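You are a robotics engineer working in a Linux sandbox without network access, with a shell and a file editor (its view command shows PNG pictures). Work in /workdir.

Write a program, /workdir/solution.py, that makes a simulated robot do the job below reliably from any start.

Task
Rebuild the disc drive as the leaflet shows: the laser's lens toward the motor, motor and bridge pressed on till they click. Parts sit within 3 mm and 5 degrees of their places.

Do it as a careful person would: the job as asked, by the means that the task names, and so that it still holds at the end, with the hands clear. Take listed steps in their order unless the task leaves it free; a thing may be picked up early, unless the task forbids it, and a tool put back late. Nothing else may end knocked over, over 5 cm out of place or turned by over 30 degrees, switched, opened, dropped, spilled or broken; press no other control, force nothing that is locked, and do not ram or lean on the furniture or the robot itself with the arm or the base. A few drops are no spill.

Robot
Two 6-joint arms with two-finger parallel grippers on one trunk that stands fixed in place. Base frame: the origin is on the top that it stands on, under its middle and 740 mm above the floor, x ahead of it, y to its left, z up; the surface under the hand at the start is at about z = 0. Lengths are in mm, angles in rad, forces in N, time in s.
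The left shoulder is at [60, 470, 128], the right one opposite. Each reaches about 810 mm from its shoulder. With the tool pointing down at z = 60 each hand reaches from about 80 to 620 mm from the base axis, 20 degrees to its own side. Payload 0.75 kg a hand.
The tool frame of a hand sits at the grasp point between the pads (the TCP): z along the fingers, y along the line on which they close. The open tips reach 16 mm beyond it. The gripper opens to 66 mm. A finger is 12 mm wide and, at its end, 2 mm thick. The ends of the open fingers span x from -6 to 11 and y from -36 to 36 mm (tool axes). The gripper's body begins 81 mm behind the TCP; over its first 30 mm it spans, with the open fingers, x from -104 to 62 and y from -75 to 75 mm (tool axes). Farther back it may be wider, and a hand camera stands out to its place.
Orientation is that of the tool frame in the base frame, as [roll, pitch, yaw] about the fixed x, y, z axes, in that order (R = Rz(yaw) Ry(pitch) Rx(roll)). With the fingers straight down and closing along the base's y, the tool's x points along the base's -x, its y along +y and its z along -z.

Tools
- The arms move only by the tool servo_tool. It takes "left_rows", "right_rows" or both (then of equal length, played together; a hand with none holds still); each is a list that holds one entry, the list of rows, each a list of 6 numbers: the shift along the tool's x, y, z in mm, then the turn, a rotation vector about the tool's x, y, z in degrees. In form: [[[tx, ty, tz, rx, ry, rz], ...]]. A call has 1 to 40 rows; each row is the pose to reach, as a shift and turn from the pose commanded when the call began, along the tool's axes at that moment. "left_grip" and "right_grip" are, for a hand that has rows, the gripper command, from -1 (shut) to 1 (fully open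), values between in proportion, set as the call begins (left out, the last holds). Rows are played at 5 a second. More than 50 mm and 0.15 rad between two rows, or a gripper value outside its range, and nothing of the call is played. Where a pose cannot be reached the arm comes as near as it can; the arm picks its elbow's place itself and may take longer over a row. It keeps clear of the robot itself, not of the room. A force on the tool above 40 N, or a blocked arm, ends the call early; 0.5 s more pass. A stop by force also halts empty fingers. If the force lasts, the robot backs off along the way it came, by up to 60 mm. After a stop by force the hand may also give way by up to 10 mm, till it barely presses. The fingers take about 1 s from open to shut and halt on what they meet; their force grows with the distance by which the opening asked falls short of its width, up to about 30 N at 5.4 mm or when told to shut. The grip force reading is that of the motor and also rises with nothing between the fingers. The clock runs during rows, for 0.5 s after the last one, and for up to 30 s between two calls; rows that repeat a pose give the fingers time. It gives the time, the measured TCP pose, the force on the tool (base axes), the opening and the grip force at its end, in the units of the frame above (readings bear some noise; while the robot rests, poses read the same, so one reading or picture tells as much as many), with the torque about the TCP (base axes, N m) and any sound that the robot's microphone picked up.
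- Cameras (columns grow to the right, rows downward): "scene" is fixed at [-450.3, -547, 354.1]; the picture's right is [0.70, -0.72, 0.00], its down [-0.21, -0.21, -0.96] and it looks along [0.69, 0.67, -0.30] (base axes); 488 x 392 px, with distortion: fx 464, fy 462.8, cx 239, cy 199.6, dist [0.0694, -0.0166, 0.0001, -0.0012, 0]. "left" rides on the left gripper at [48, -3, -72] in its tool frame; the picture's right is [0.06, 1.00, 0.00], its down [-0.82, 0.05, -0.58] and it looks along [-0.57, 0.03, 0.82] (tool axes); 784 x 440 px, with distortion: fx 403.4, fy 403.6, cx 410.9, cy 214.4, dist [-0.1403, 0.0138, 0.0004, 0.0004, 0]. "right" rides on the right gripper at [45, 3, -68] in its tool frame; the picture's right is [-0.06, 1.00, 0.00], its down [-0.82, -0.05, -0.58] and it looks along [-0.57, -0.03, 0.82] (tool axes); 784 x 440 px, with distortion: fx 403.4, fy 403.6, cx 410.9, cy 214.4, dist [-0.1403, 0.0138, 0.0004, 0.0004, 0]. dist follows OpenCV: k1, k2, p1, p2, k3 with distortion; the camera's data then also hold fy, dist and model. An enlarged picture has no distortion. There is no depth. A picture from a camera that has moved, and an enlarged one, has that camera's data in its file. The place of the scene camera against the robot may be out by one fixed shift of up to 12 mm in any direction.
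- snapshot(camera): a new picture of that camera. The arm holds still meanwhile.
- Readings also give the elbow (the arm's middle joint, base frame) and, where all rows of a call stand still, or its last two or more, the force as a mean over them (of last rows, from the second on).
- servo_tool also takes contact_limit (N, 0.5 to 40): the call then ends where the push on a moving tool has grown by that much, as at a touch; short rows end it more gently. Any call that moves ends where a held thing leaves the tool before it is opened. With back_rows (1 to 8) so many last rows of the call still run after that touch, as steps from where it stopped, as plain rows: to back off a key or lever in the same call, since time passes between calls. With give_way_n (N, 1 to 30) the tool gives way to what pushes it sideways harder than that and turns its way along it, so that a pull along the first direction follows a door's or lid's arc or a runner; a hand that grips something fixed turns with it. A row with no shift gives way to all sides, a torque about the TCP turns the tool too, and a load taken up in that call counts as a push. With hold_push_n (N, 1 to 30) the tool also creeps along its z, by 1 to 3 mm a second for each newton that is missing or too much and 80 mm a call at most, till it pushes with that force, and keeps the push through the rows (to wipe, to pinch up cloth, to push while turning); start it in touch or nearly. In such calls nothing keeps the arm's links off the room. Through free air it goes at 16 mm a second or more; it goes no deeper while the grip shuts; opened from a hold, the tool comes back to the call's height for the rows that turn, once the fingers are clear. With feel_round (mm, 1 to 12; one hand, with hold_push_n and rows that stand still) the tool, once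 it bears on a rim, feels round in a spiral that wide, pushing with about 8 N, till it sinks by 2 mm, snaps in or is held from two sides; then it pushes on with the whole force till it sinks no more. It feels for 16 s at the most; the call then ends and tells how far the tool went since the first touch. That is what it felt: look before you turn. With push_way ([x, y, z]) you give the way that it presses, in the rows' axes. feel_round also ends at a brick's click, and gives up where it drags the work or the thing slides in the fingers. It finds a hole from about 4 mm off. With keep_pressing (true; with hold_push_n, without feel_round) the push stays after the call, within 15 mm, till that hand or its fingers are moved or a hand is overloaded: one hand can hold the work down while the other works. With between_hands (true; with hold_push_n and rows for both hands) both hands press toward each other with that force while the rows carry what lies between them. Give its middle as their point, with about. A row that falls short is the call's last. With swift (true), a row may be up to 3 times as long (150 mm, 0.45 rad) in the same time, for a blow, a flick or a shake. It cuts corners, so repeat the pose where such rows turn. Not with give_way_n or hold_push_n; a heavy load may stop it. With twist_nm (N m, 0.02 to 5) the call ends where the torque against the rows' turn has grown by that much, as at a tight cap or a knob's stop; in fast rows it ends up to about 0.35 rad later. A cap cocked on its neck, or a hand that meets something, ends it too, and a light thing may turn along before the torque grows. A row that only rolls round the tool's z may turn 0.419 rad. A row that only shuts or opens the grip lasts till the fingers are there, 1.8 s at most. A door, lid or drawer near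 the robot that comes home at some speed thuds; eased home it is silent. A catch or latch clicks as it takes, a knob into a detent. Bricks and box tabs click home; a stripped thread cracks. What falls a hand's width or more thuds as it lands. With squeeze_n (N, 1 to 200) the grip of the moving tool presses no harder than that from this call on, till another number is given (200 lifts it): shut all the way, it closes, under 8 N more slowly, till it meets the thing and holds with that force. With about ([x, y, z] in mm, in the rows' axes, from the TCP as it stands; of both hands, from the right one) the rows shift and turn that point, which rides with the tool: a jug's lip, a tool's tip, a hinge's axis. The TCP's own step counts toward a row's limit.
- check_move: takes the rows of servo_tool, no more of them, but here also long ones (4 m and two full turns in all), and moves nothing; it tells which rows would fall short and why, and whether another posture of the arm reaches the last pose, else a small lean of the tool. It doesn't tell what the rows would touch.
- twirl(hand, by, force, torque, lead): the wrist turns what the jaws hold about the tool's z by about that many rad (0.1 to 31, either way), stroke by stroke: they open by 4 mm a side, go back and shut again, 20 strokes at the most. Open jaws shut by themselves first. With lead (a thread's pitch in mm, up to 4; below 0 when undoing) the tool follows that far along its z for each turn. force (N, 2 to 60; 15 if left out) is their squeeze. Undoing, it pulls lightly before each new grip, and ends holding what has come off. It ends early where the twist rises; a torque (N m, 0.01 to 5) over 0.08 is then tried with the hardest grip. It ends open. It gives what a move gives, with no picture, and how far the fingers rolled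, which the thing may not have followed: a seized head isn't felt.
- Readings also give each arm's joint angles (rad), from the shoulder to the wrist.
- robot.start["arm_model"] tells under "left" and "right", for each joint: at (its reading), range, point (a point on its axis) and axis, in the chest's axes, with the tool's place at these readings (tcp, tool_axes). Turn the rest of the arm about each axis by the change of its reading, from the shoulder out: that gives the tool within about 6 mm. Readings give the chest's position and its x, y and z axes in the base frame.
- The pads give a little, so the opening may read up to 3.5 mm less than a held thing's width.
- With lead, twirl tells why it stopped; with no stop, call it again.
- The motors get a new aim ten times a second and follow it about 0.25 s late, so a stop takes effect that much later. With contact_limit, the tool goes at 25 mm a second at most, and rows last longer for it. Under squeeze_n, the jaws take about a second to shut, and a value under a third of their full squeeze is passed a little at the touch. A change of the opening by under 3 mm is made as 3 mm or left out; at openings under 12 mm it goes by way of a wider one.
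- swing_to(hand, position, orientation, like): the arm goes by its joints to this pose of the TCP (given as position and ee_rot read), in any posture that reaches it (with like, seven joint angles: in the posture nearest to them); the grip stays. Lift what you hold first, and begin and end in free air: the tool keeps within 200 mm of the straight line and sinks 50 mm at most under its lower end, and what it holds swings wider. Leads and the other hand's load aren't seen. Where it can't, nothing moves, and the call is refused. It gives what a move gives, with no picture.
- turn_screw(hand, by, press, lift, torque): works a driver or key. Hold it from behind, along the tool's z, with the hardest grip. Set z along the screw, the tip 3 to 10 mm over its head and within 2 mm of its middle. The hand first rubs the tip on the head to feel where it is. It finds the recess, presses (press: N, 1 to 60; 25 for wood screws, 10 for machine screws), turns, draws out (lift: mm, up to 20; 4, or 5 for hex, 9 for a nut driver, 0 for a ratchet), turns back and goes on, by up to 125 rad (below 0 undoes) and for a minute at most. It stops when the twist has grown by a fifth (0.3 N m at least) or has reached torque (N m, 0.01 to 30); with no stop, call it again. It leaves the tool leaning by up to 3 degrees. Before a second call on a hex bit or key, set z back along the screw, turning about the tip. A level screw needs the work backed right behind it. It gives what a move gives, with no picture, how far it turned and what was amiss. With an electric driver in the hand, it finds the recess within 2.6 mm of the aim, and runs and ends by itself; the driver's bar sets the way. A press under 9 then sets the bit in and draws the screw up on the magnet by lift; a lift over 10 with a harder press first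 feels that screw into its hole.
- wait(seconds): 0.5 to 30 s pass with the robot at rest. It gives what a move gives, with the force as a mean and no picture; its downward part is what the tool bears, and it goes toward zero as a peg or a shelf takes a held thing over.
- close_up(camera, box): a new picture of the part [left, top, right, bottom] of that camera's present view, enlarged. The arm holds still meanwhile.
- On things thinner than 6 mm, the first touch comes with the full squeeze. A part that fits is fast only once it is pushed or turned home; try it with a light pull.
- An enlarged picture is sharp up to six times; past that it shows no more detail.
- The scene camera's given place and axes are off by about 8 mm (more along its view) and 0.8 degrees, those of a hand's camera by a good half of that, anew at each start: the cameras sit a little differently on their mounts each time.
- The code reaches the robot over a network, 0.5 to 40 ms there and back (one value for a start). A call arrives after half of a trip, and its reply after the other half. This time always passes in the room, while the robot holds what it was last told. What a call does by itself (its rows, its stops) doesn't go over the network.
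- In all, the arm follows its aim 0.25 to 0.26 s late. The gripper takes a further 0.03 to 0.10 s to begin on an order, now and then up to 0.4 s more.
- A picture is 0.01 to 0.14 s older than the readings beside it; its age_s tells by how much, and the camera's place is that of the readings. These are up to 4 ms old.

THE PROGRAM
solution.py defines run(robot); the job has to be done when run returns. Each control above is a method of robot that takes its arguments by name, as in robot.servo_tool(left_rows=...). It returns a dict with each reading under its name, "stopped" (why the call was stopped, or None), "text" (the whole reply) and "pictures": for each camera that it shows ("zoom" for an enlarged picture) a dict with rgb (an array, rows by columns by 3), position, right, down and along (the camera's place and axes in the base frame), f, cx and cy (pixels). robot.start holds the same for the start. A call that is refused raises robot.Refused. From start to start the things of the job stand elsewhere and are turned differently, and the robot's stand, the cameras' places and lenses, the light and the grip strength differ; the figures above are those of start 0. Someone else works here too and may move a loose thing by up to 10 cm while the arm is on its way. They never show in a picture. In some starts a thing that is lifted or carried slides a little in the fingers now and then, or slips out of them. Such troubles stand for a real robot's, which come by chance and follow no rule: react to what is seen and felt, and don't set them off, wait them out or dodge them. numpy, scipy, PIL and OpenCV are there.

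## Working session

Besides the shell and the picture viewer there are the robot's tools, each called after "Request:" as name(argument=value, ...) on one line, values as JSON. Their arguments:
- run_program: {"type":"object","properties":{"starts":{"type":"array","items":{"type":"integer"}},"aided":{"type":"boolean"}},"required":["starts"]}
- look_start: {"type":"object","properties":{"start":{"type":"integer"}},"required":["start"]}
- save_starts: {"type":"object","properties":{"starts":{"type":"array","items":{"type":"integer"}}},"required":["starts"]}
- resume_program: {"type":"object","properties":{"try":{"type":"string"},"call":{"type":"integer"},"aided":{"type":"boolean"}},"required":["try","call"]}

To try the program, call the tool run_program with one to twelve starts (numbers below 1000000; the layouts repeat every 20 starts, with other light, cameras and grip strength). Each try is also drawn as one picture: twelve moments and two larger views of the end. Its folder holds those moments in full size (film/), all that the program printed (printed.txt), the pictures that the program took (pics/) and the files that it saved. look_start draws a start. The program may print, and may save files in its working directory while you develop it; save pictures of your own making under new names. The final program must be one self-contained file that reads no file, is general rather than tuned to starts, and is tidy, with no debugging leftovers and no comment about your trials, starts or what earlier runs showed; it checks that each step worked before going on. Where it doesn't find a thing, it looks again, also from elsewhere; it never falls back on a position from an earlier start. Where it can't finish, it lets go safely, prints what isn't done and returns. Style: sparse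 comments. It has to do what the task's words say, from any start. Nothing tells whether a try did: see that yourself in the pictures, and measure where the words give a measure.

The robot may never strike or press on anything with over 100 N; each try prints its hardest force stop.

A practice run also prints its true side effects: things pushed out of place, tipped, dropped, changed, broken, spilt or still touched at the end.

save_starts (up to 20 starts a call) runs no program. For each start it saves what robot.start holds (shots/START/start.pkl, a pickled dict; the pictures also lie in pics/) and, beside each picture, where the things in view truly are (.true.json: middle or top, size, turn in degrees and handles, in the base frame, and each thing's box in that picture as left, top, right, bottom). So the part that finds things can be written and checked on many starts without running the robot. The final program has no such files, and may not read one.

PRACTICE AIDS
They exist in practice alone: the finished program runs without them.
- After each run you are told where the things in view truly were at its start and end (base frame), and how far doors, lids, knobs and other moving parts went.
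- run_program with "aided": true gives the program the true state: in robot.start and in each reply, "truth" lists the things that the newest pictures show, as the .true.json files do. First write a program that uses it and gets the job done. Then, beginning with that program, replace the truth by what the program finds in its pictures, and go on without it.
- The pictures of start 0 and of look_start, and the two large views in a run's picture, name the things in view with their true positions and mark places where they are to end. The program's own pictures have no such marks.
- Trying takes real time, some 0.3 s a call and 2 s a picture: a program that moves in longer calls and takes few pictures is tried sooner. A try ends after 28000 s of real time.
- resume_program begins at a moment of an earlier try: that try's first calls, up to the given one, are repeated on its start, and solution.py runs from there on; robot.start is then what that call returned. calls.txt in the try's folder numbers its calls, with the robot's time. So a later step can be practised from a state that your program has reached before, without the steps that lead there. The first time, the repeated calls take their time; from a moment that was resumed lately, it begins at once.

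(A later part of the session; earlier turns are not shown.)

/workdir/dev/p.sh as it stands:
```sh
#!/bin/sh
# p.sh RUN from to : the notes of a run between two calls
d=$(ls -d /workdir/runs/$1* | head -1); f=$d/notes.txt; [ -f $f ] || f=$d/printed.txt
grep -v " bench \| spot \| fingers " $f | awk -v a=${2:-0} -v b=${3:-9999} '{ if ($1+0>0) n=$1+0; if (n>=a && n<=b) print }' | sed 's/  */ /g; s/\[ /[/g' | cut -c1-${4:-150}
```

Request:
run_program(starts=[153,156,1020,1036,1008,1026,1012,1034,1007,1003,11,1009])

```text
start 153: the program ran to its end; ended at 1152 s after 617 calls; force stops 0; side effects: none; picture: runs/022_start153/film.png
truly, at the start (base frame, mm): rubber damper middle [251.0, -202.0, 14.0], turned -74.0 degrees; rubber damper middle [133.0, -168.0, 14.0], turned -68.0 degrees; rubber damper middle [169.0, -234.0, 14.0], turned 12.0 degrees; rubber damper middle [150.0, -322.0, 14.0], turned 146.0 degrees; laser deck middle [225.0, 208.0, 22.0], turned -90.0 degrees; laser block middle [224.0, -352.0, 16.0], turned -72.0 degrees; large gear middle [410.0, -110.0, 17.0], turned 167.0 degrees; small gear middle [321.0, -318.0, 17.0], turned 75.0 degrees; disc clamp middle [174.0, 148.0, 19.0], turned -71.0 degrees; spindle motor middle [443.0, -285.0, 13.0], turned -85.0 degrees; clamp bridge middle [360.0, 198.0, 22.0], turned -90.0 degrees; drive chassis middle [275.0, -22.0, 34.0], turned -90.0 degrees; drive board middle [275.0, -22.0, 8.0], turned -90.0 degrees; drive leaflet middle [549.0, -32.0, 133.0], turned -91.0 degrees; yellow cloth middle [349.0, -514.0, 26.0], its own corners [[350.0, -532.0, 1.0], [341.0, -408.0, 1.0], [327.0, -593.0, 15.0], [370.0, -627.0, 1.0]], 20% lying open
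truly, at the end (base frame, mm): rubber damper middle [227.0, 20.0, 17.0], turned -53.0 degrees; rubber damper middle [227.0, -20.0, 17.0], turned -142.0 degrees; laser deck middle [275.0, 0.0, 28.0], turned -90.0 degrees; laser block middle [299.0, 1.0, 34.0], turned -90.0 degrees; large gear middle [229.0, -68.0, 20.0], turned 139.0 degrees; disc clamp middle [255.0, 1.0, 59.0], turned -15.0 degrees; clamp bridge middle [255.0, -22.0, 56.0], turned -90.0 degrees; yellow cloth middle [349.0, -514.0, 26.0], its own corners [[350.0, -532.0, 1.0], [341.0, -408.0, 1.0], [327.0, -593.0, 15.0], [370.0, -627.0, 1.0]], 20% lying open; red power plug middle [290.0, -700.0, 7.0], turned -90.0 degrees; drive board middle [275.0, -22.0, 8.0], turned -90.0 degrees; drive chassis middle [275.0, -22.0, 34.0], turned -90.0 degrees; drive leaflet middle [549.0, -32.0, 133.0], turned -91.0 degrees
195 INJECTED drop of large gear [ 13. -50. 107.]
195 trouble: the large gear left the fingers
225 INJECTED drop of large gear [-37. -43. 106.]
225 trouble: the large gear left the fingers
283 trouble: the large gear is not where it was seen
329 trouble: no large gear was found
617 the drive is rebuilt
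617 calls 618 pics 114 real 3004 cpu 475 began 99017

start 156: the program ran to its end; ended at 813 s after 610 calls; force stops 0; side effects: none; picture: runs/022_start156/film.png
truly, at the start (base frame, mm): rubber damper middle [136.0, -193.0, 14.0], turned 32.0 degrees; rubber damper middle [178.0, -157.0, 14.0], turned -168.0 degrees; rubber damper middle [127.0, -267.0, 14.0], turned 118.0 degrees; rubber damper middle [116.0, -347.0, 6.0], turned 109.0 degrees; laser deck middle [225.0, 208.0, 22.0], turned -90.0 degrees; laser block middle [306.0, -312.0, 16.0], turned 95.0 degrees; large gear middle [277.0, -191.0, 17.0], turned 101.0 degrees; small gear middle [251.0, -309.0, 17.0], turned -6.0 degrees; disc clamp middle [152.0, 132.0, 19.0], turned 50.0 degrees; spindle motor middle [364.0, -319.0, 18.0], turned -18.0 degrees; clamp bridge middle [360.0, 198.0, 22.0], turned -90.0 degrees; drive chassis middle [275.0, -22.0, 34.0], turned -90.0 degrees; drive board middle [275.0, -22.0, 8.0], turned -90.0 degrees; drive leaflet middle [541.0, 10.0, 133.0], turned -90.0 degrees; yellow cloth middle [349.0, -514.0, 26.0], its own corners [[350.0, -532.0, 1.0], [341.0, -408.0, 1.0], [327.0, -593.0, 15.0], [370.0, -627.0, 1.0]], 20% lying open
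truly, at the end (base frame, mm): rubber damper middle [227.0, 20.0, 17.0], turned 49.0 degrees; rubber damper middle [323.0, -21.0, 17.0], turned 133.0 degrees; rubber damper middle [227.0, -20.0, 17.0], turned 23.0 degrees; laser deck middle [275.0, 0.0, 28.0], turned -90.0 degrees; laser block middle [299.0, 1.0, 34.0], turned -90.0 degrees; large gear middle [230.0, -68.0, 20.0], turned 78.0 degrees; small gear middle [260.0, -68.0, 20.0], turned 7.0 degrees; disc clamp middle [256.0, 0.0, 59.0], turned 108.0 degrees; clamp bridge middle [255.0, -22.0, 56.0], turned -90.0 degrees; yellow cloth middle [349.0, -514.0, 26.0], its own corners [[350.0, -532.0, 1.0], [341.0, -408.0, 1.0], [327.0, -593.0, 15.0], [370.0, -627.0, 1.0]], 20% lying open; red power plug middle [290.0, -700.0, 7.0], turned -90.0 degrees; drive leaflet middle [541.0, 10.0, 133.0], turned -90.0 degrees; drive board middle [275.0, -22.0, 8.0], turned -90.0 degrees; drive chassis middle [275.0, -22.0, 34.0], turned -90.0 degrees
432 INJECTED drop of motor [  68. -112.   88.]
432 trouble: the motor left the fingers
452 INJECTED drop of motor [-16.  25.  73.]
452 trouble: the motor left the fingers
610 the drive is rebuilt
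610 calls 611 pics 105 real 2418 cpu 216 began 99037

start 1020: the program ran to its end; ended at 587 s after 490 calls; force stops 0; side effects: none; picture: runs/022_start1020/film.png
truly, at the start (base frame, mm): rubber damper middle [259.0, -247.0, 14.0], turned 83.0 degrees; rubber damper middle [389.0, -226.0, 7.0], turned -83.0 degrees; rubber damper middle [132.0, -186.0, 14.0], turned 75.0 degrees; rubber damper middle [32.0, -327.0, 6.0], turned -173.0 degrees; laser deck middle [175.0, 258.0, 22.0], turned -90.0 degrees; laser block middle [164.0, -288.0, 16.0], turned 39.0 degrees; large gear middle [324.0, -106.0, 17.0], turned -45.0 degrees; small gear middle [335.0, -244.0, 17.0], turned 28.0 degrees; disc clamp middle [182.0, 341.0, 19.0], turned 160.0 degrees; spindle motor middle [217.0, -131.0, 18.0], turned -120.0 degrees; clamp bridge middle [310.0, 248.0, 22.0], turned -90.0 degrees; drive chassis middle [225.0, 28.0, 34.0], turned -90.0 degrees; drive board middle [225.0, 28.0, 8.0], turned -90.0 degrees; drive leaflet middle [492.0, 28.0, 133.0], turned -90.0 degrees; yellow cloth middle [299.0, -463.0, 26.0], its own corners [[300.0, -481.0, 1.0], [291.0, -358.0, 1.0], [277.0, -543.0, 15.0], [320.0, -577.0, 1.0]], 20% lying open
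truly, at the end (base frame, mm): rubber damper middle [177.0, 29.0, 17.0], turned -97.0 degrees; laser deck middle [225.0, 50.0, 28.0], turned -90.0 degrees; laser block middle [250.0, 51.0, 34.0], turned -90.0 degrees; large gear middle [179.0, -18.0, 20.0], turned -71.0 degrees; small gear middle [210.0, -18.0, 20.0], turned 58.0 degrees; disc clamp middle [205.0, 50.0, 59.0], turned -154.0 degrees; spindle motor middle [205.0, 50.0, 37.0], turned -109.0 degrees; clamp bridge middle [205.0, 28.0, 56.0], turned -90.0 degrees; yellow cloth middle [299.0, -463.0, 26.0], its own corners [[300.0, -481.0, 1.0], [291.0, -358.0, 1.0], [277.0, -543.0, 15.0], [320.0, -577.0, 1.0]], 20% lying open; red power plug middle [240.0, -650.0, 7.0], turned -90.0 degrees; drive leaflet middle [492.0, 28.0, 133.0], turned -90.0 degrees; drive board middle [225.0, 28.0, 8.0], turned -90.0 degrees; drive chassis middle [225.0, 28.0, 34.0], turned -90.0 degrees
456 INJECTED drop of disc clamp [ -2. 152. 105.]
456 trouble: the disc clamp left the fingers
490 the drive is rebuilt
490 calls 491 pics 82 real 1701 cpu 141 began 99037

start 1036: the program ran to its end; ended at 688 s after 430 calls; force stops 0; side effects: none; picture: runs/022_start1036/film.png
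truly, at the start (base frame, mm): rubber damper middle [136.0, -193.0, 14.0], turned 32.0 degrees; rubber damper middle [178.0, -157.0, 14.0], turned -168.0 degrees; rubber damper middle [127.0, -267.0, 14.0], turned 118.0 degrees; rubber damper middle [116.0, -347.0, 6.0], turned 109.0 degrees; laser deck middle [225.0, 208.0, 22.0], turned -90.0 degrees; laser block middle [306.0, -312.0, 16.0], turned 95.0 degrees; large gear middle [277.0, -191.0, 17.0], turned 101.0 degrees; small gear middle [251.0, -309.0, 17.0], turned -6.0 degrees; disc clamp middle [152.0, 132.0, 19.0], turned 50.0 degrees; spindle motor middle [364.0, -319.0, 18.0], turned -18.0 degrees; clamp bridge middle [360.0, 198.0, 22.0], turned -90.0 degrees; drive chassis middle [275.0, -22.0, 34.0], turned -90.0 degrees; drive board middle [275.0, -22.0, 8.0], turned -90.0 degrees; drive leaflet middle [541.0, 10.0, 133.0], turned -90.0 degrees; yellow cloth middle [349.0, -514.0, 26.0], its own corners [[350.0, -532.0, 1.0], [341.0, -408.0, 1.0], [327.0, -593.0, 15.0], [370.0, -627.0, 1.0]], 20% lying open
truly, at the end (base frame, mm): rubber damper middle [226.0, 21.0, 17.0], turned 49.0 degrees; rubber damper middle [227.0, -20.0, 17.0], turned 90.0 degrees; laser deck middle [274.0, 0.0, 28.0], turned -90.0 degrees; laser block middle [299.0, 0.0, 34.0], turned -89.0 degrees; large gear middle [228.0, -68.0, 20.0], turned 74.0 degrees; small gear middle [259.0, -68.0, 20.0], turned 14.0 degrees; disc clamp middle [255.0, 0.0, 59.0], turned 109.0 degrees; spindle motor middle [254.0, 0.0, 37.0], turned -7.0 degrees; clamp bridge middle [255.0, -22.0, 56.0], turned -90.0 degrees; yellow cloth middle [349.0, -514.0, 26.0], its own corners [[350.0, -532.0, 1.0], [341.0, -408.0, 1.0], [327.0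, -593.0, 15.0], [370.0, -627.0, 1.0]], 20% lying open; red power plug middle [290.0, -700.0, 7.0], turned -90.0 degrees; drive leaflet middle [541.0, 10.0, 133.0], turned -90.0 degrees; drive chassis middle [275.0, -22.0, 34.0], turned -90.0 degrees; drive board middle [275.0, -22.0, 8.0], turned -90.0 degrees
318 trouble: the motor is not where it was seen
430 the drive is rebuilt
430 calls 431 pics 84 real 2055 cpu 229 began 99057

start 1008: the program ran to its end; ended at 684 s after 415 calls; force stops 0; side effects: none; picture: runs/022_start1008/film.png
truly, at the start (base frame, mm): rubber damper middle [312.0, -309.0, 14.0], turned -80.0 degrees; rubber damper middle [166.0, -106.0, 6.0], turned 125.0 degrees; rubber damper middle [69.0, -216.0, 6.0], turned 66.0 degrees; rubber damper middle [248.0, -274.0, 14.0], turned 85.0 degrees; laser deck middle [275.0, 258.0, 22.0], turned -90.0 degrees; laser block middle [427.0, -293.0, 16.0], turned -23.0 degrees; large gear middle [430.0, -179.0, 17.0], turned -166.0 degrees; small gear middle [323.0, -243.0, 17.0], turned -144.0 degrees; disc clamp middle [302.0, 332.0, 19.0], turned 54.0 degrees; spindle motor middle [366.0, -255.0, 18.0], turned 1.0 degrees; clamp bridge middle [410.0, 248.0, 22.0], turned -90.0 degrees; drive chassis middle [325.0, 28.0, 34.0], turned -90.0 degrees; drive board middle [325.0, 28.0, 8.0], turned -90.0 degrees; drive leaflet middle [592.0, 28.0, 133.0], turned -90.0 degrees
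truly, at the end (base frame, mm): laser deck middle [324.0, 50.0, 28.0], turned -90.0 degrees; laser block middle [350.0, 50.0, 34.0], turned -90.0 degrees; large gear middle [279.0, -18.0, 20.0], turned 173.0 degrees; disc clamp middle [305.0, 50.0, 59.0], turned 66.0 degrees; clamp bridge middle [305.0, 27.0, 56.0], turned -90.0 degrees; yellow cloth middle [399.0, -464.0, 26.0], its own corners [[400.0, -482.0, 1.0], [391.0, -358.0, 1.0], [377.0, -543.0, 15.0], [420.0, -577.0, 1.0]], 20% lying open; red power plug middle [340.0, -650.0, 7.0], turned -90.0 degrees; drive chassis middle [325.0, 28.0, 34.0], turned -90.0 degrees; drive board middle [325.0, 28.0, 8.0], turned -90.0 degrees; drive leaflet middle [592.0, 28.0, 133.0], turned -90.0 degrees
380 INJECTED drop of disc clamp [-20. 304. 106.]
380 trouble: the disc clamp left the fingers
415 the drive is rebuilt
415 calls 416 pics 91 real 1967 cpu 151 began 99058

start 1026: the program ran to its end; ended at 618 s after 368 calls; force stops 0; side effects: none; picture: runs/022_start1026/film.png
truly, at the start (base frame, mm): rubber damper middle [155.0, -293.0, 14.0], turned -3.0 degrees; rubber damper middle [351.0, -257.0, 14.0], turned 64.0 degrees; rubber damper middle [114.0, -202.0, 14.0], turned -77.0 degrees; rubber damper middle [80.0, -351.0, 6.0], turned 3.0 degrees; laser deck middle [175.0, 258.0, 22.0], turned -90.0 degrees; laser block middle [159.0, -253.0, 16.0], turned -118.0 degrees; large gear middle [333.0, 61.0, 17.0], turned 85.0 degrees; small gear middle [257.0, -296.0, 17.0], turned 3.0 degrees; disc clamp middle [214.0, 157.0, 19.0], turned -175.0 degrees; spindle motor middle [126.0, 174.0, 18.0], turned 37.0 degrees; clamp bridge middle [310.0, 248.0, 22.0], turned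 -90.0 degrees; drive leaflet middle [491.0, 41.0, 133.0], turned -90.0 degrees; drive chassis middle [225.0, 28.0, 34.0], turned -90.0 degrees; drive board middle [225.0, 28.0, 8.0], turned -90.0 degrees
truly, at the end (base frame, mm): rubber damper middle [273.0, 30.0, 17.0], turned -22.0 degrees; rubber damper middle [177.0, 70.0, 17.0], turned 68.0 degrees; rubber damper middle [273.0, 69.0, 17.0], turned -90.0 degrees; rubber damper middle [177.0, 30.0, 17.0], turned -85.0 degrees; laser deck middle [226.0, 99.0, 52.0], turned -96.0 degrees; laser block middle [159.0, -253.0, 16.0], turned -118.0 degrees; large gear middle [179.0, -19.0, 20.0], turned 65.0 degrees; small gear middle [210.0, -18.0, 20.0], turned 25.0 degrees; disc clamp middle [227.0, 184.0, 19.0], turned -172.0 degrees; spindle motor middle [126.0, 174.0, 18.0], turned 37.0 degrees; clamp bridge middle [310.0, 248.0, 22.0], turned -90.0 degrees; yellow cloth middle [299.0, -463.0, 26.0], its own corners [[300.0, -481.0, 1.0], [291.0, -358.0, 1.0], [277.0, -543.0, 15.0], [320.0, -577.0, 1.0]], 20% lying open; red power plug middle [240.0, -650.0, 7.0], turned -90.0 degrees; drive leaflet middle [491.0, 41.0, 133.0], turned -90.0 degrees; drive board middle [225.0, 28.0, 8.0], turned -90.0 degrees; drive chassis middle [225.0, 28.0, 34.0], turned -90.0 degrees
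276 INJECTED drop of large gear [ 66.   3. 107.]
276 trouble: the large gear left the fingers
333 INJECTED drop of deck [ 6. 22. 85.]
333 trouble: the deck left the fingers
366 trouble: the deck can't be reached
366 trouble: the deck can't be reached
366 trouble: the deck can't be reached
366 trouble: the deck can't be reached
366 trouble: the deck can't be reached
366 trouble: the deck can't be reached
366 trouble: the deck can't be reached
366 trouble: the deck can't be reached
366 trouble: the deck can't be reached
368 not fitted: deck, motor, laser block, bridge, disc clamp
368 calls 369 pics 59 real 1730 cpu 302 began 99017

start 1012: the program ran to its end; ended at 1127 s after 581 calls; force stops 0; side effects: none; picture: runs/022_start1012/film.png
truly, at the start (base frame, mm): rubber damper middle [324.0, -247.0, 14.0], turned 176.0 degrees; rubber damper middle [305.0, -374.0, 7.0], turned 0.0 degrees; rubber damper middle [128.0, -260.0, 14.0], turned 125.0 degrees; rubber damper middle [157.0, -308.0, 14.0], turned 8.0 degrees; laser deck middle [225.0, 208.0, 22.0], turned -90.0 degrees; laser block middle [343.0, -285.0, 16.0], turned -14.0 degrees; large gear middle [383.0, -153.0, 17.0], turned 89.0 degrees; small gear middle [270.0, -289.0, 17.0], turned 152.0 degrees; disc clamp middle [261.0, 287.0, 19.0], turned -176.0 degrees; spindle motor middle [394.0, -257.0, 18.0], turned 25.0 degrees; clamp bridge middle [360.0, 198.0, 22.0], turned -90.0 degrees; drive chassis middle [275.0, -22.0, 34.0], turned -90.0 degrees; drive board middle [275.0, -22.0, 8.0], turned -90.0 degrees; drive leaflet middle [542.0, -22.0, 133.0], turned -90.0 degrees; yellow cloth middle [349.0, -513.0, 26.0], its own corners [[350.0, -531.0, 1.0], [341.0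, -408.0, 1.0], [327.0, -593.0, 15.0], [370.0, -627.0, 1.0]], 20% lying open
truly, at the end (base frame, mm): rubber damper middle [227.0, -20.0, 17.0], turned 23.0 degrees; laser deck middle [274.0, 0.0, 28.0], turned -90.0 degrees; laser block middle [299.0, 0.0, 34.0], turned -90.0 degrees; large gear middle [229.0, -68.0, 20.0], turned 81.0 degrees; disc clamp middle [256.0, 0.0, 59.0], turned -145.0 degrees; clamp bridge middle [255.0, -22.0, 56.0], turned -90.0 degrees; yellow cloth middle [349.0, -513.0, 26.0], its own corners [[350.0, -531.0, 1.0], [341.0, -408.0, 1.0], [327.0, -593.0, 15.0], [370.0, -627.0, 1.0]], 20% lying open; red power plug middle [290.0, -700.0, 7.0], turned -90.0 degrees; drive board middle [275.0, -22.0, 8.0], turned -90.0 degrees; drive chassis middle [275.0, -22.0, 34.0], turned -90.0 degrees; drive leaflet middle [542.0, -22.0, 133.0], turned -90.0 degrees
268 INJECTED drop of small gear [-15. -47.  69.]
268 trouble: the small gear left the fingers
387 INJECTED drop of motor [ 23. -14.  84.]
387 trouble: the motor left the fingers
444 trouble: the motor left the fingers
461 trouble: the motor left the fingers
581 the drive is rebuilt
581 calls 582 pics 113 real 3037 cpu 482 began 99036

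start 1034: the program ran to its end; ended at 2673 s after 922 calls; force stops 0; side effects: none; picture: runs/022_start1034/film.png
truly, at the start (base frame, mm): rubber damper middle [164.0, 147.0, 14.0], turned 178.0 degrees; rubber damper middle [188.0, -283.0, 14.0], turned -26.0 degrees; rubber damper middle [114.0, -217.0, 14.0], turned 10.0 degrees; rubber damper middle [99.0, -260.0, 14.0], turned -36.0 degrees; laser deck middle [175.0, 258.0, 22.0], turned -90.0 degrees; laser block middle [374.0, -268.0, 16.0], turned 140.0 degrees; large gear middle [357.0, -107.0, 17.0], turned 122.0 degrees; small gear middle [217.0, -140.0, 17.0], turned 140.0 degrees; disc clamp middle [81.0, 237.0, 19.0], turned 105.0 degrees; spindle motor middle [229.0, -265.0, 18.0], turned -127.0 degrees; clamp bridge middle [310.0, 248.0, 22.0], turned -90.0 degrees; yellow cloth middle [299.0, -464.0, 26.0], its own corners [[300.0, -482.0, 1.0], [291.0, -358.0, 1.0], [277.0, -543.0, 15.0], [320.0, -577.0, 1.0]], 20% lying open; drive leaflet middle [492.0, 28.0, 133.0], turned -90.0 degrees
truly, at the end (base frame, mm): rubber damper middle [177.0, 69.0, 17.0], turned 22.0 degrees; rubber damper middle [177.0, 30.0, 17.0], turned 68.0 degrees; laser deck middle [225.0, 50.0, 28.0], turned -90.0 degrees; laser block middle [374.0, -268.0, 16.0], turned 140.0 degrees; large gear middle [180.0, -18.0, 20.0], turned 71.0 degrees; small gear middle [210.0, -18.0, 20.0], turned 109.0 degrees; disc clamp middle [81.0, 237.0, 19.0], turned 105.0 degrees; spindle motor middle [205.0, 50.0, 37.0], turned -127.0 degrees; clamp bridge middle [310.0, 248.0, 22.0], turned -90.0 degrees; yellow cloth middle [299.0, -464.0, 26.0], its own corners [[300.0, -482.0, 1.0], [291.0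, -358.0, 1.0], [277.0, -543.0, 15.0], [320.0, -577.0, 1.0]], 20% lying open; red power plug middle [240.0, -650.0, 7.0], turned -90.0 degrees; drive leaflet middle [492.0, 28.0, 133.0], turned -90.0 degrees; drive board middle [225.0, 28.0, 8.0], turned -90.0 degrees; drive chassis middle [225.0, 28.0, 34.0], turned -90.0 degrees
155 trouble: the damper is not where it was seen
204 INJECTED drop of small gear [-11. -42.  69.]
204 trouble: the small gear left the fingers
368 INJECTED drop of deck [ -0.  68. 106.]
368 trouble: the deck left the fingers
426 trouble: the motor does not sit right
487 trouble: the motor is not where it was seen
541 trouble: no motor was found
600 trouble: the motor is not where it was seen
647 trouble: no motor was found
705 trouble: the motor is not where it was seen
757 trouble: the motor could not be approached
823 trouble: the motor is not where it was seen
868 trouble: no motor was found
919 trouble: no motor was found
922 not fitted: motor, laser block, bridge, disc clamp
922 calls 923 pics 199 real 6255 cpu 1593 began 99059

start 1007: the program ran to its end; ended at 693 s after 445 calls; force stops 0; side effects: none; picture: runs/022_start1007/film.png
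truly, at the start (base frame, mm): rubber damper middle [370.0, -240.0, 14.0], turned -180.0 degrees; rubber damper middle [160.0, -295.0, 14.0], turned 17.0 degrees; rubber damper middle [103.0, -204.0, 14.0], turned 163.0 degrees; rubber damper middle [115.0, -301.0, 14.0], turned -161.0 degrees; laser deck middle [175.0, 258.0, 22.0], turned -90.0 degrees; laser block middle [69.0, -131.0, 14.0], turned -141.0 degrees; large gear middle [329.0, -154.0, 17.0], turned 144.0 degrees; small gear middle [336.0, -245.0, 17.0], turned 110.0 degrees; disc clamp middle [373.0, 309.0, 19.0], turned -94.0 degrees; spindle motor middle [299.0, -320.0, 15.0], turned 156.0 degrees; clamp bridge middle [310.0, 248.0, 22.0], turned -90.0 degrees; drive leaflet middle [496.0, -44.0, 133.0], turned -91.0 degrees; drive chassis middle [225.0, 28.0, 34.0], turned -90.0 degrees; drive board middle [225.0, 28.0, 8.0], turned -90.0 degrees; yellow cloth middle [299.0, -464.0, 26.0], its own corners [[300.0, -482.0, 1.0], [291.0, -358.0, 1.0], [277.0, -543.0, 15.0], [320.0, -577.0, 1.0]], 20% lying open
truly, at the end (base frame, mm): rubber damper middle [176.0, 71.0, 17.0], turned 47.0 degrees; rubber damper middle [176.0, 30.0, 17.0], turned -158.0 degrees; laser deck middle [225.0, 51.0, 28.0], turned -90.0 degrees; laser block middle [250.0, 51.0, 34.0], turned -90.0 degrees; large gear middle [178.0, -18.0, 20.0], turned 135.0 degrees; small gear middle [209.0, -17.0, 20.0], turned 114.0 degrees; disc clamp middle [205.0, 50.0, 59.0], turned -94.0 degrees; spindle motor middle [205.0, 51.0, 37.0], turned 147.0 degrees; clamp bridge middle [204.0, 28.0, 56.0], turned -90.0 degrees; yellow cloth middle [296.0, -463.0, 24.0], its own corners [[300.0, -482.0, 1.0], [291.0, -358.0, 1.0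], [258.0, -542.0, 5.0], [320.0, -577.0, 1.0]], 20% lying open; red power plug middle [240.0, -650.0, 7.0], turned -90.0 degrees; drive chassis middle [224.0, 28.0, 34.0], turned -90.0 degrees; drive board middle [225.0, 28.0, 8.0], turned -90.0 degrees; drive leaflet middle [496.0, -44.0, 133.0], turned -91.0 degrees
46 INJECTED drop of damper [-120. -226.  108.]
46 trouble: the damper left the fingers
310 trouble: the fingers missed the motor
414 INJECTED drop of disc clamp [150. 281. 104.]
414 trouble: the disc clamp left the fingers
445 the drive is rebuilt
445 calls 446 pics 82 real 2033 cpu 187 began 99058

start 1003: the program ran to its end; ended at 494 s after 348 calls; force stops 0; side effects: none; picture: runs/022_start1003/film.png
truly, at the start (base frame, mm): rubber damper middle [237.0, -231.0, 14.0], turned 133.0 degrees; rubber damper middle [441.0, -252.0, 7.0], turned -79.0 degrees; laser deck middle [225.0, 208.0, 22.0], turned -90.0 degrees; laser block middle [370.0, -347.0, 16.0], turned 26.0 degrees; large gear middle [292.0, -171.0, 17.0], turned 79.0 degrees; small gear middle [305.0, -359.0, 17.0], turned 90.0 degrees; disc clamp middle [170.0, 148.0, 19.0], turned -2.0 degrees; spindle motor middle [294.0, -288.0, 18.0], turned -5.0 degrees; clamp bridge middle [360.0, 198.0, 22.0], turned -90.0 degrees; drive chassis middle [275.0, -22.0, 34.0], turned -90.0 degrees; drive board middle [275.0, -22.0, 8.0], turned -90.0 degrees; drive leaflet middle [542.0, -22.0, 133.0], turned -90.0 degrees; yellow cloth middle [349.0, -514.0, 26.0], its own corners [[350.0, -532.0, 1.0], [341.0, -408.0, 1.0], [327.0, -593.0, 15.0], [370.0, -627.0, 1.0]], 20% lying open
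truly, at the end (base frame, mm): rubber damper middle [323.0, -20.0, 17.0], turned -125.0 degrees; rubber damper middle [227.0, -19.0, 17.0], turned -111.0 degrees; laser deck middle [275.0, 0.0, 28.0], turned -90.0 degrees; laser block middle [370.0, -347.0, 16.0], turned 26.0 degrees; large gear middle [229.0, -67.0, 20.0], turned 53.0 degrees; small gear middle [260.0, -67.0, 20.0], turned 127.0 degrees; disc clamp middle [170.0, 148.0, 19.0], turned -2.0 degrees; spindle motor middle [255.0, 0.0, 37.0], turned 24.0 degrees; clamp bridge middle [360.0, 198.0, 22.0], turned -90.0 degrees; yellow cloth middle [349.0, -514.0, 26.0], its own corners [[350.0, -532.0, 1.0], [341.0, -408.0, 1.0], [327.0, -593.0, 15.0], [370.0, -627.0, 1.0]], 20% lying open; red power plug middle [290.0, -700.0, 7.0], turned -90.0 degrees; drive chassis middle [275.0, -21.0, 34.0], turned -90.0 degrees; drive board middle [275.0, -22.0, 8.0], turned -90.0 degrees; drive leaflet middle [542.0, -22.0, 133.0], turned -90.0 degrees
121 INJECTED drop of damper [47.  6. 85.]
121 trouble: the damper left the fingers
273 INJECTED drop of deck [ -2.  68. 106.]
273 trouble: the deck left the fingers
346 trouble: the laser block can't be reached
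346 trouble: the laser block can't be reached
346 trouble: the laser block can't be reached
346 trouble: the laser block can't be reached
346 trouble: the laser block can't be reached
346 trouble: the laser block can't be reached
346 trouble: the laser block can't be reached
346 trouble: the laser block can't be reached
346 trouble: the laser block can't be reached
346 trouble: the laser block can't be reached
348 not fitted: laser block, bridge, disc clamp
348 calls 349 pics 70 real 1407 cpu 120 began 99016

start 11: the program ran to its end; ended at 930 s after 517 calls; force stops 0; side effects: none; picture: runs/022_start11/film.png
truly, at the start (base frame, mm): rubber damper middle [303.0, -231.0, 14.0], turned -56.0 degrees; rubber damper middle [176.0, -134.0, 14.0], turned 116.0 degrees; rubber damper middle [-4.0, -182.0, 6.0], turned -51.0 degrees; rubber damper middle [27.0, -257.0, 6.0], turned -98.0 degrees; laser deck middle [175.0, 258.0, 22.0], turned -90.0 degrees; laser block middle [369.0, -200.0, 16.0], turned -105.0 degrees; large gear middle [284.0, -170.0, 17.0], turned -148.0 degrees; small gear middle [172.0, -210.0, 17.0], turned -153.0 degrees; disc clamp middle [206.0, 199.0, 19.0], turned -103.0 degrees; spindle motor middle [220.0, -206.0, 18.0], turned 135.0 degrees; clamp bridge middle [310.0, 248.0, 22.0], turned -90.0 degrees; drive leaflet middle [492.0, 28.0, 133.0], turned -90.0 degrees; drive chassis middle [225.0, 28.0, 34.0], turned -90.0 degrees; drive board middle [225.0, 28.0, 8.0], turned -90.0 degrees; yellow cloth middle [299.0, -464.0, 26.0], its own corners [[300.0, -482.0, 1.0], [291.0, -358.0, 1.0], [277.0, -543.0, 15.0], [320.0, -577.0, 1.0]], 20% lying open
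truly, at the end (base frame, mm): rubber damper middle [177.0, 70.0, 17.0], turned -59.0 degrees; rubber damper middle [177.0, 31.0, 17.0], turned -112.0 degrees; laser deck middle [225.0, 51.0, 28.0], turned -90.0 degrees; laser block middle [250.0, 51.0, 34.0], turned -90.0 degrees; large gear middle [180.0, -18.0, 20.0], turned -179.0 degrees; small gear middle [210.0, -18.0, 20.0], turned -105.0 degrees; disc clamp middle [206.0, 51.0, 59.0], turned -49.0 degrees; spindle motor middle [205.0, 51.0, 37.0], turned 142.0 degrees; clamp bridge middle [205.0, 28.0, 56.0], turned -90.0 degrees; yellow cloth middle [299.0, -464.0, 26.0], its own corners [[300.0, -482.0, 1.0], [291.0, -358.0, 1.0], [277.0, -543.0, 15.0], [320.0, -577.0, 1.0]], 20% lying open; drive leaflet middle [492.0, 28.0, 133.0], turned -90.0 degrees; drive chassis middle [225.0, 28.0, 34.0], turned -90.0 degrees; drive board middle [225.0, 28.0, 8.0], turned -90.0 degrees
172 INJECTED drop of small gear [-15. -44.  76.]
172 trouble: the small gear left the fingers
301 INJECTED drop of deck [  3.  48. 109.]
301 trouble: the deck left the fingers
517 the drive is rebuilt
517 calls 518 pics 110 real 2674 cpu 300 began 99035

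start 1009: the program ran to its end; ended at 738 s after 478 calls; force stops 0; side effects: none; picture: runs/022_start1009/film.png
truly, at the start (base frame, mm): rubber damper middle [198.0, -214.0, 14.0], turned -11.0 degrees; rubber damper middle [356.0, -303.0, 14.0], turned 21.0 degrees; rubber damper middle [218.0, -247.0, 14.0], turned -91.0 degrees; rubber damper middle [200.0, -379.0, 6.0], turned 174.0 degrees; laser deck middle [275.0, 208.0, 22.0], turned -90.0 degrees; laser block middle [432.0, -300.0, 16.0], turned 162.0 degrees; large gear middle [439.0, 64.0, 17.0], turned -9.0 degrees; small gear middle [333.0, -339.0, 17.0], turned 109.0 degrees; disc clamp middle [472.0, 231.0, 19.0], turned 161.0 degrees; spindle motor middle [262.0, -146.0, 18.0], turned 145.0 degrees; clamp bridge middle [410.0, 198.0, 22.0], turned -90.0 degrees; drive chassis middle [325.0, -22.0, 34.0], turned -90.0 degrees; drive board middle [325.0, -22.0, 8.0], turned -90.0 degrees; drive leaflet middle [592.0, -22.0, 133.0], turned -90.0 degrees
truly, at the end (base frame, mm): rubber damper middle [278.0, -19.0, 17.0], turned -67.0 degrees; laser deck middle [325.0, 1.0, 28.0], turned -90.0 degrees; laser block middle [350.0, 1.0, 34.0], turned -90.0 degrees; large gear middle [280.0, -67.0, 20.0], turned -34.0 degrees; disc clamp middle [306.0, 1.0, 59.0], turned -124.0 degrees; clamp bridge middle [305.0, -21.0, 56.0], turned -90.0 degrees; yellow cloth middle [399.0, -513.0, 26.0], its own corners [[400.0, -531.0, 1.0], [391.0, -408.0, 1.0], [377.0, -593.0, 15.0], [420.0, -627.0, 1.0]], 20% lying open; red power plug middle [340.0, -700.0, 7.0], turned -90.0 degrees; drive chassis middle [325.0, -21.0, 34.0], turned -90.0 degrees; drive board middle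 [325.0, -22.0, 8.0], turned -90.0 degrees
62 INJECTED drop of damper [-39. -70. 108.]
62 trouble: the damper left the fingers
211 INJECTED drop of damper [-55. -17.  86.]
211 trouble: the damper left the fingers
478 the drive is rebuilt
478 calls 479 pics 97 real 2204 cpu 176 began 99017
```

```bash
cd /workdir; dev/p.sh 022_start1003 0 50 170 | grep "known\|search"; dev/p.sh 022_start1003 305 350 170 | uniq | head -30; echo; dev/p.sh 022_start1034 395 432 170; echo; dev/p.sh 022_start1026 330 370 170 | uniq; grep " spot deck" runs/022_start1026/notes.txt | tail -8 | cut -c1-150; ls runs/022_start1003/*.bin runs/022_start1026/*.bin
```

```text
10 search 69.3 left [-100. 90. 203.] ['bridge', 'damper', 'small gear', 'laser block']
24 search 75.8 right [-145. -299. 197.] ['damper', 'laser block']
27 known deck [-50.5 230.5 16.1] yaw 0.1 tilt 0.2 q 0.51 (e 0.72 m 0.73 c 0.44 s 0.62)
27 known damper [-37.3 -211. 6.5] yaw 15.8 tilt 1.2 q 0.73 (e 0.81 m 0.82 c 0.81 s 1.00)
27 known large gear [17.4 -149.6 8. ] yaw 11.1 tilt 0.8 q 0.65 (e 0.76 m 0.75 c 0.73 s 0.85)
27 known motor [19.8 -267.4 8.2] yaw 25.1 tilt 0.8 q 0.54 (e 0.80 m 0.80 c 0.63 s 0.68)
27 known damper [-113. -292. 5.] yaw 24.6 tilt 0.5 q 0.66 (e 0.79 m 0.74 c 0.70 s 1.00)
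27 known damper [-206.2 -240.3 -2.6] yaw 14.8 tilt 0.7 q 0.67 (e 0.83 m 0.82 c 0.65 s 1.00)
27 known disc clamp [-107.8 170.9 7.1] yaw 8.2 tilt 0.2 q 0.58 (e 0.83 m 0.83 c 0.50 s 1.00)
27 known bridge [91.9 221.4 7.9] yaw -0.0 tilt 3.2 q 0.55 (e 0.68 m 0.66 c 0.64 s 0.63)
27 known small gear [32. -341.3 5.5] yaw 16.4 tilt 0.5 q 0.60 (e 0.67 m 0.64 c 0.79 s 1.00)
27 known damper [161. -231.5 7. ] yaw -167.3 tilt 89.2 q 0.66 (e 0.85 m 0.86 c 0.75 s 0.84)
27 known laser block [-173.3 -367.4 9.8] yaw -112.7 tilt 99.0 q 0.47 (e 0.91 m 0.77 c 0.38 s 5.69)
307 inspect motor [18.5 -265.9 8. ] yaw -0.2 tilt 0.3 q 0.67 (e 0.73 m 0.72 c 0.84 s 1.00) moved [0.2 0.5 -4.1]
307 plan right cost 6.0 seat tool [21. -264. 33.] [0. -0. -1.] [-0.87 -0.5 0. ]
310 inspect motor [18.3 -266.5 8.8] yaw 0.3 tilt 0.3 q 0.69 (e 0.83 m 0.82 c 0.69 s 1.00) moved [-0.3 -0.6 0.8]
310 plan right cost 3.8 seat tool [21. -265. 34.] [0.01 0. -1. ] [-0.86 -0.5 -0.01]
313 take miss [0.1 -1. -0.6] None [-0.2 -0.4 2.5]
314 gripped 25.2 33.1
320 in hand motor score 0.78 m 0.74 n 143 change [0.5 -0.1 -0.6 0.2 -0. 0. ] open 25.2 True
320 base 0.74 471 [-0.4 0.2 -0.1 0. -0. 0. ]
320 line up [-0.2 0.1 16.4] turn 0.5
323 in hand motor score 0.77 m 0.76 n 143 change [0.1 0.1 -0.2 -0.1 0.1 -0. ] open 25.2 True
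323 base 0.72 483 [-0.4 0.3 -0.2 0.3 0.2 0.1]
323 line up [0.4 -0.3 8.4] turn 0.9
325 in hand motor score 0.76 m 0.75 n 142 change [-0.1 0. 0.1 -0.1 -0.1 -0. ] open 25.2 True
325 lowered to -1.5 [-0.1 1.1 1.3] turn 0.6 force [0.1 0.1 9.3] None
326 press 7 0.2 [0.7 3.5 13. ] None
327 press 11 0.1 [2.5 5.9 17.6] None
328 press 15 0.1 [-1.3 -0.6 16.9] None
329 heard snap
329 press 19 -1.3 [0.2 -3. 19.6] None
333 verify motor [-21.1 22.2 26.4] yaw 0.6 tilt 2.0 q 0.39 (e 0.73 m 0.72 c 0.29 s 0.82) off [-1.1 0.2 -0.6]
333 ===== laser block t 486.4
trouble: the laser block can't be reached
not fitted: laser block, bridge, disc clamp
calls 349 pics 70 real 1407 cpu 120 began 99016

400 inspect motor [3.4 -293.1 8.9] yaw -0.2 tilt 0.2 q 0.69 (e 0.79 m 0.78 c 0.75 s 1.00) moved [1.2 0.9 3. ]
400 plan right cost 4.8 seat tool [5. -291. 34.] [-0. 0. -1.] [-0.71 -0.7 -0. ]
403 take miss [-0. 0.2 0.4] None [0.3 -0.4 3.2]
404 gripped 25.3 33.2
410 in hand motor score 0.67 m 0.58 n 145 change [0.6 -0.1 -1. 0.3 0.1 0. ] open 25.3 True
410 base 0.87 311 [0.1 0.1 -0.2 -0.5 0. 0.1]
410 line up [-2.6 -1.9 13.4] turn 0.6
414 in hand motor score 0.75 m 0.75 n 147 change [0.2 -0.1 -0.3 0.2 0.2 0. ] open 25.3 True
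414 base 0.83 337 [0.2 0.1 -0.2 -0.4 -0.1 -0. ]
414 line up [1.6 1.2 10.3] turn 0.9
416 in hand motor score 0.68 m 0.67 n 147 change [0. 0. -0.1 -0. -0. -0. ] open 25.3 True
416 base 0.84 343 [0.2 0.1 -0.2 -0.4 -0.1 0. ]
416 line up [0.3 -0.2 9.1] turn 0.9
418 in hand motor score 0.73 m 0.73 n 146 change [0. 0. -0.2 -0.2 -0. 0. ] open 25.3 True
418 lowered to -1.5 [0.7 0.7 1.3] turn 0.4 force [1.3 4.3 10.9] None
419 press 7 0.3 [1.1 2.1 11.2] None
420 press 11 0.2 [1.4 6.9 15.7] None
421 heard snap
421 press 15 -0.6 [2.2 6.9 18.4] None
425 verify motor [-17.1 24.3 25.4] yaw 38.5 tilt 9.7 q 0.20 (e 0.56 m 0.50 c 0.16 s 0.96) off [2.9 2.3 -1.5]
426 inspect motor [-20.8 21.3 31.8] yaw -4.1 tilt 1.1 q 0.22 (e 0.50 m 0.49 c 0.19 s 0.82) moved [-1.1 -0.6 4. ]
trouble: the motor does not sit right
426 search 39.6 right [8. -49. 205.] ['motor']
430 search 10.9 right [-1. -123. 205.] ['motor']

335 search 81.9 left [-26. 84. 206.] ['deck']
338 gone disc clamp [-9.9 130. 6.2] yaw -7.1 tilt 0.6 q 0.66 (e 0.77 m 0.77 c 0.74 s 1.00)
338 search 22.2 left [-76. 135. 206.] ['deck']
341 search 9.1 left [-51. 208. 206.] ['deck']
344 search 5.1 left [-49. -82. 191.] ['deck']
347 search 2.7 left [-101. 284. 206.] ['deck']
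351 search 2.5 left [65. -3. 191.] ['deck']
354 search 0.9 right [-94. -346. 197.] ['deck']
360 search 1.0 right [35. -143. 197.] ['deck']
363 plan left cost 107.5 rest tool [-67. 11. 51.] [0.49 -0.52 -0.7 ] [-0.52 -0.82 0.25]
366 plan left cost 359.0 rest tool [-70. 7. 53.] [0.49 -0.52 -0.7 ] [0.52 0.82 -0.25]
trouble: the deck can't be reached
not fitted: deck, motor, laser block, bridge, disc clamp
calls 369 pics 59 real 1730 cpu 302 began 99017
28   spot deck [-32. 252.  15.] [-50.3 232.   16.2] yaw 0.0 tilt 0.5 q 0.50 (e 0.68 m 0.70 c 0.53 s 0.89)
28   spot deck [-82. 244.  15.] [-50.3 232.   16.2] yaw -0.1 tilt 0.5 q 0.49 (e 0.68 m 0.70 c 0.53 s 0.88)
282   spot deck [-57. -67.  15.] [-10.2 -59.2  37.6] yaw -4.7 tilt 62.3 q 0.31 (e 0.55 m 0.52 c 0.25 s 0.95)
338   spot deck [55. 73. 15.] [ 4.2 69.  15.8] yaw 5.7 tilt 2.1 q 0.31 (e 0.44 m 0.39 c 0.32 s 0.94)
360   spot deck [-58. -63.  15.] [-47.3 -46.9  25.9] yaw 86.7 tilt 3.7 q 0.31 (e 0.44 m 0.40 c 0.28 s 0.53)
363   spot deck [-57. -68.  15.] [-55.  -25.1  37.6] yaw 89.8 tilt 63.8 q 0.52 (e 0.83 m 0.70 c 0.33 s 0.96)
runs/022_start1003/state_172.bin
runs/022_start1003/state_208.bin
runs/022_start1003/state_234.bin
runs/022_start1003/state_258.bin
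runs/022_start1003/state_27.bin
runs/022_start1003/state_298.bin
runs/022_start1003/state_333.bin
runs/022_start1003/state_50.bin
runs/022_start1003/state_91.bin
runs/022_start1026/state_128.bin
runs/022_start1026/state_232.bin
runs/022_start1026/state_259.bin
runs/022_start1026/state_308.bin
runs/022_start1026/state_31.bin
runs/022_start1026/state_60.bin
runs/022_start1026/state_82.bin
```

```bash
cd /workdir; ls; wc -l src/*.py; cat b.sh; sed -i 's/^DROPS=2/DROPS=0/' dev/logged.py; grep -n DROPS dev/logged.py; ls runs | tail -30
```

```text
b.sh
dev
pics
runs
shots
solution.py
src
start0
view
   477 src/a_vision.py
   115 src/b_parts.py
   225 src/c_arm.py
   248 src/d_hand.py
   258 src/e_world.py
   301 src/f_plan.py
   469 src/g_job.py
  2093 total
#!/bin/sh
cd /workdir && python3 dev/build.py $1 src/a_vision.py src/b_parts.py src/c_arm.py src/d_hand.py src/e_world.py src/f_plan.py src/g_job.py
50:DROPS=0
53:    global _rng,DROPS
55:    if DROPS and len(path)>10 and _rng.random()<DROP_P.get(job.load.kind.name,0.3):
56:        hand=job.hand; DROPS-=1
018_start123
018_start124
018_start130
018_start132
018_start133
018_start135
019_start140
019_start142
019_start145
019_start147
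019_start148
019_start149
019_start150
019_start153
019_start154
019_start156
019_start157
019_start158
022_start1003
022_start1007
022_start1008
022_start1009
022_start1012
022_start1020
022_start1026
022_start1034
022_start1036
022_start11
022_start153
022_start156
```

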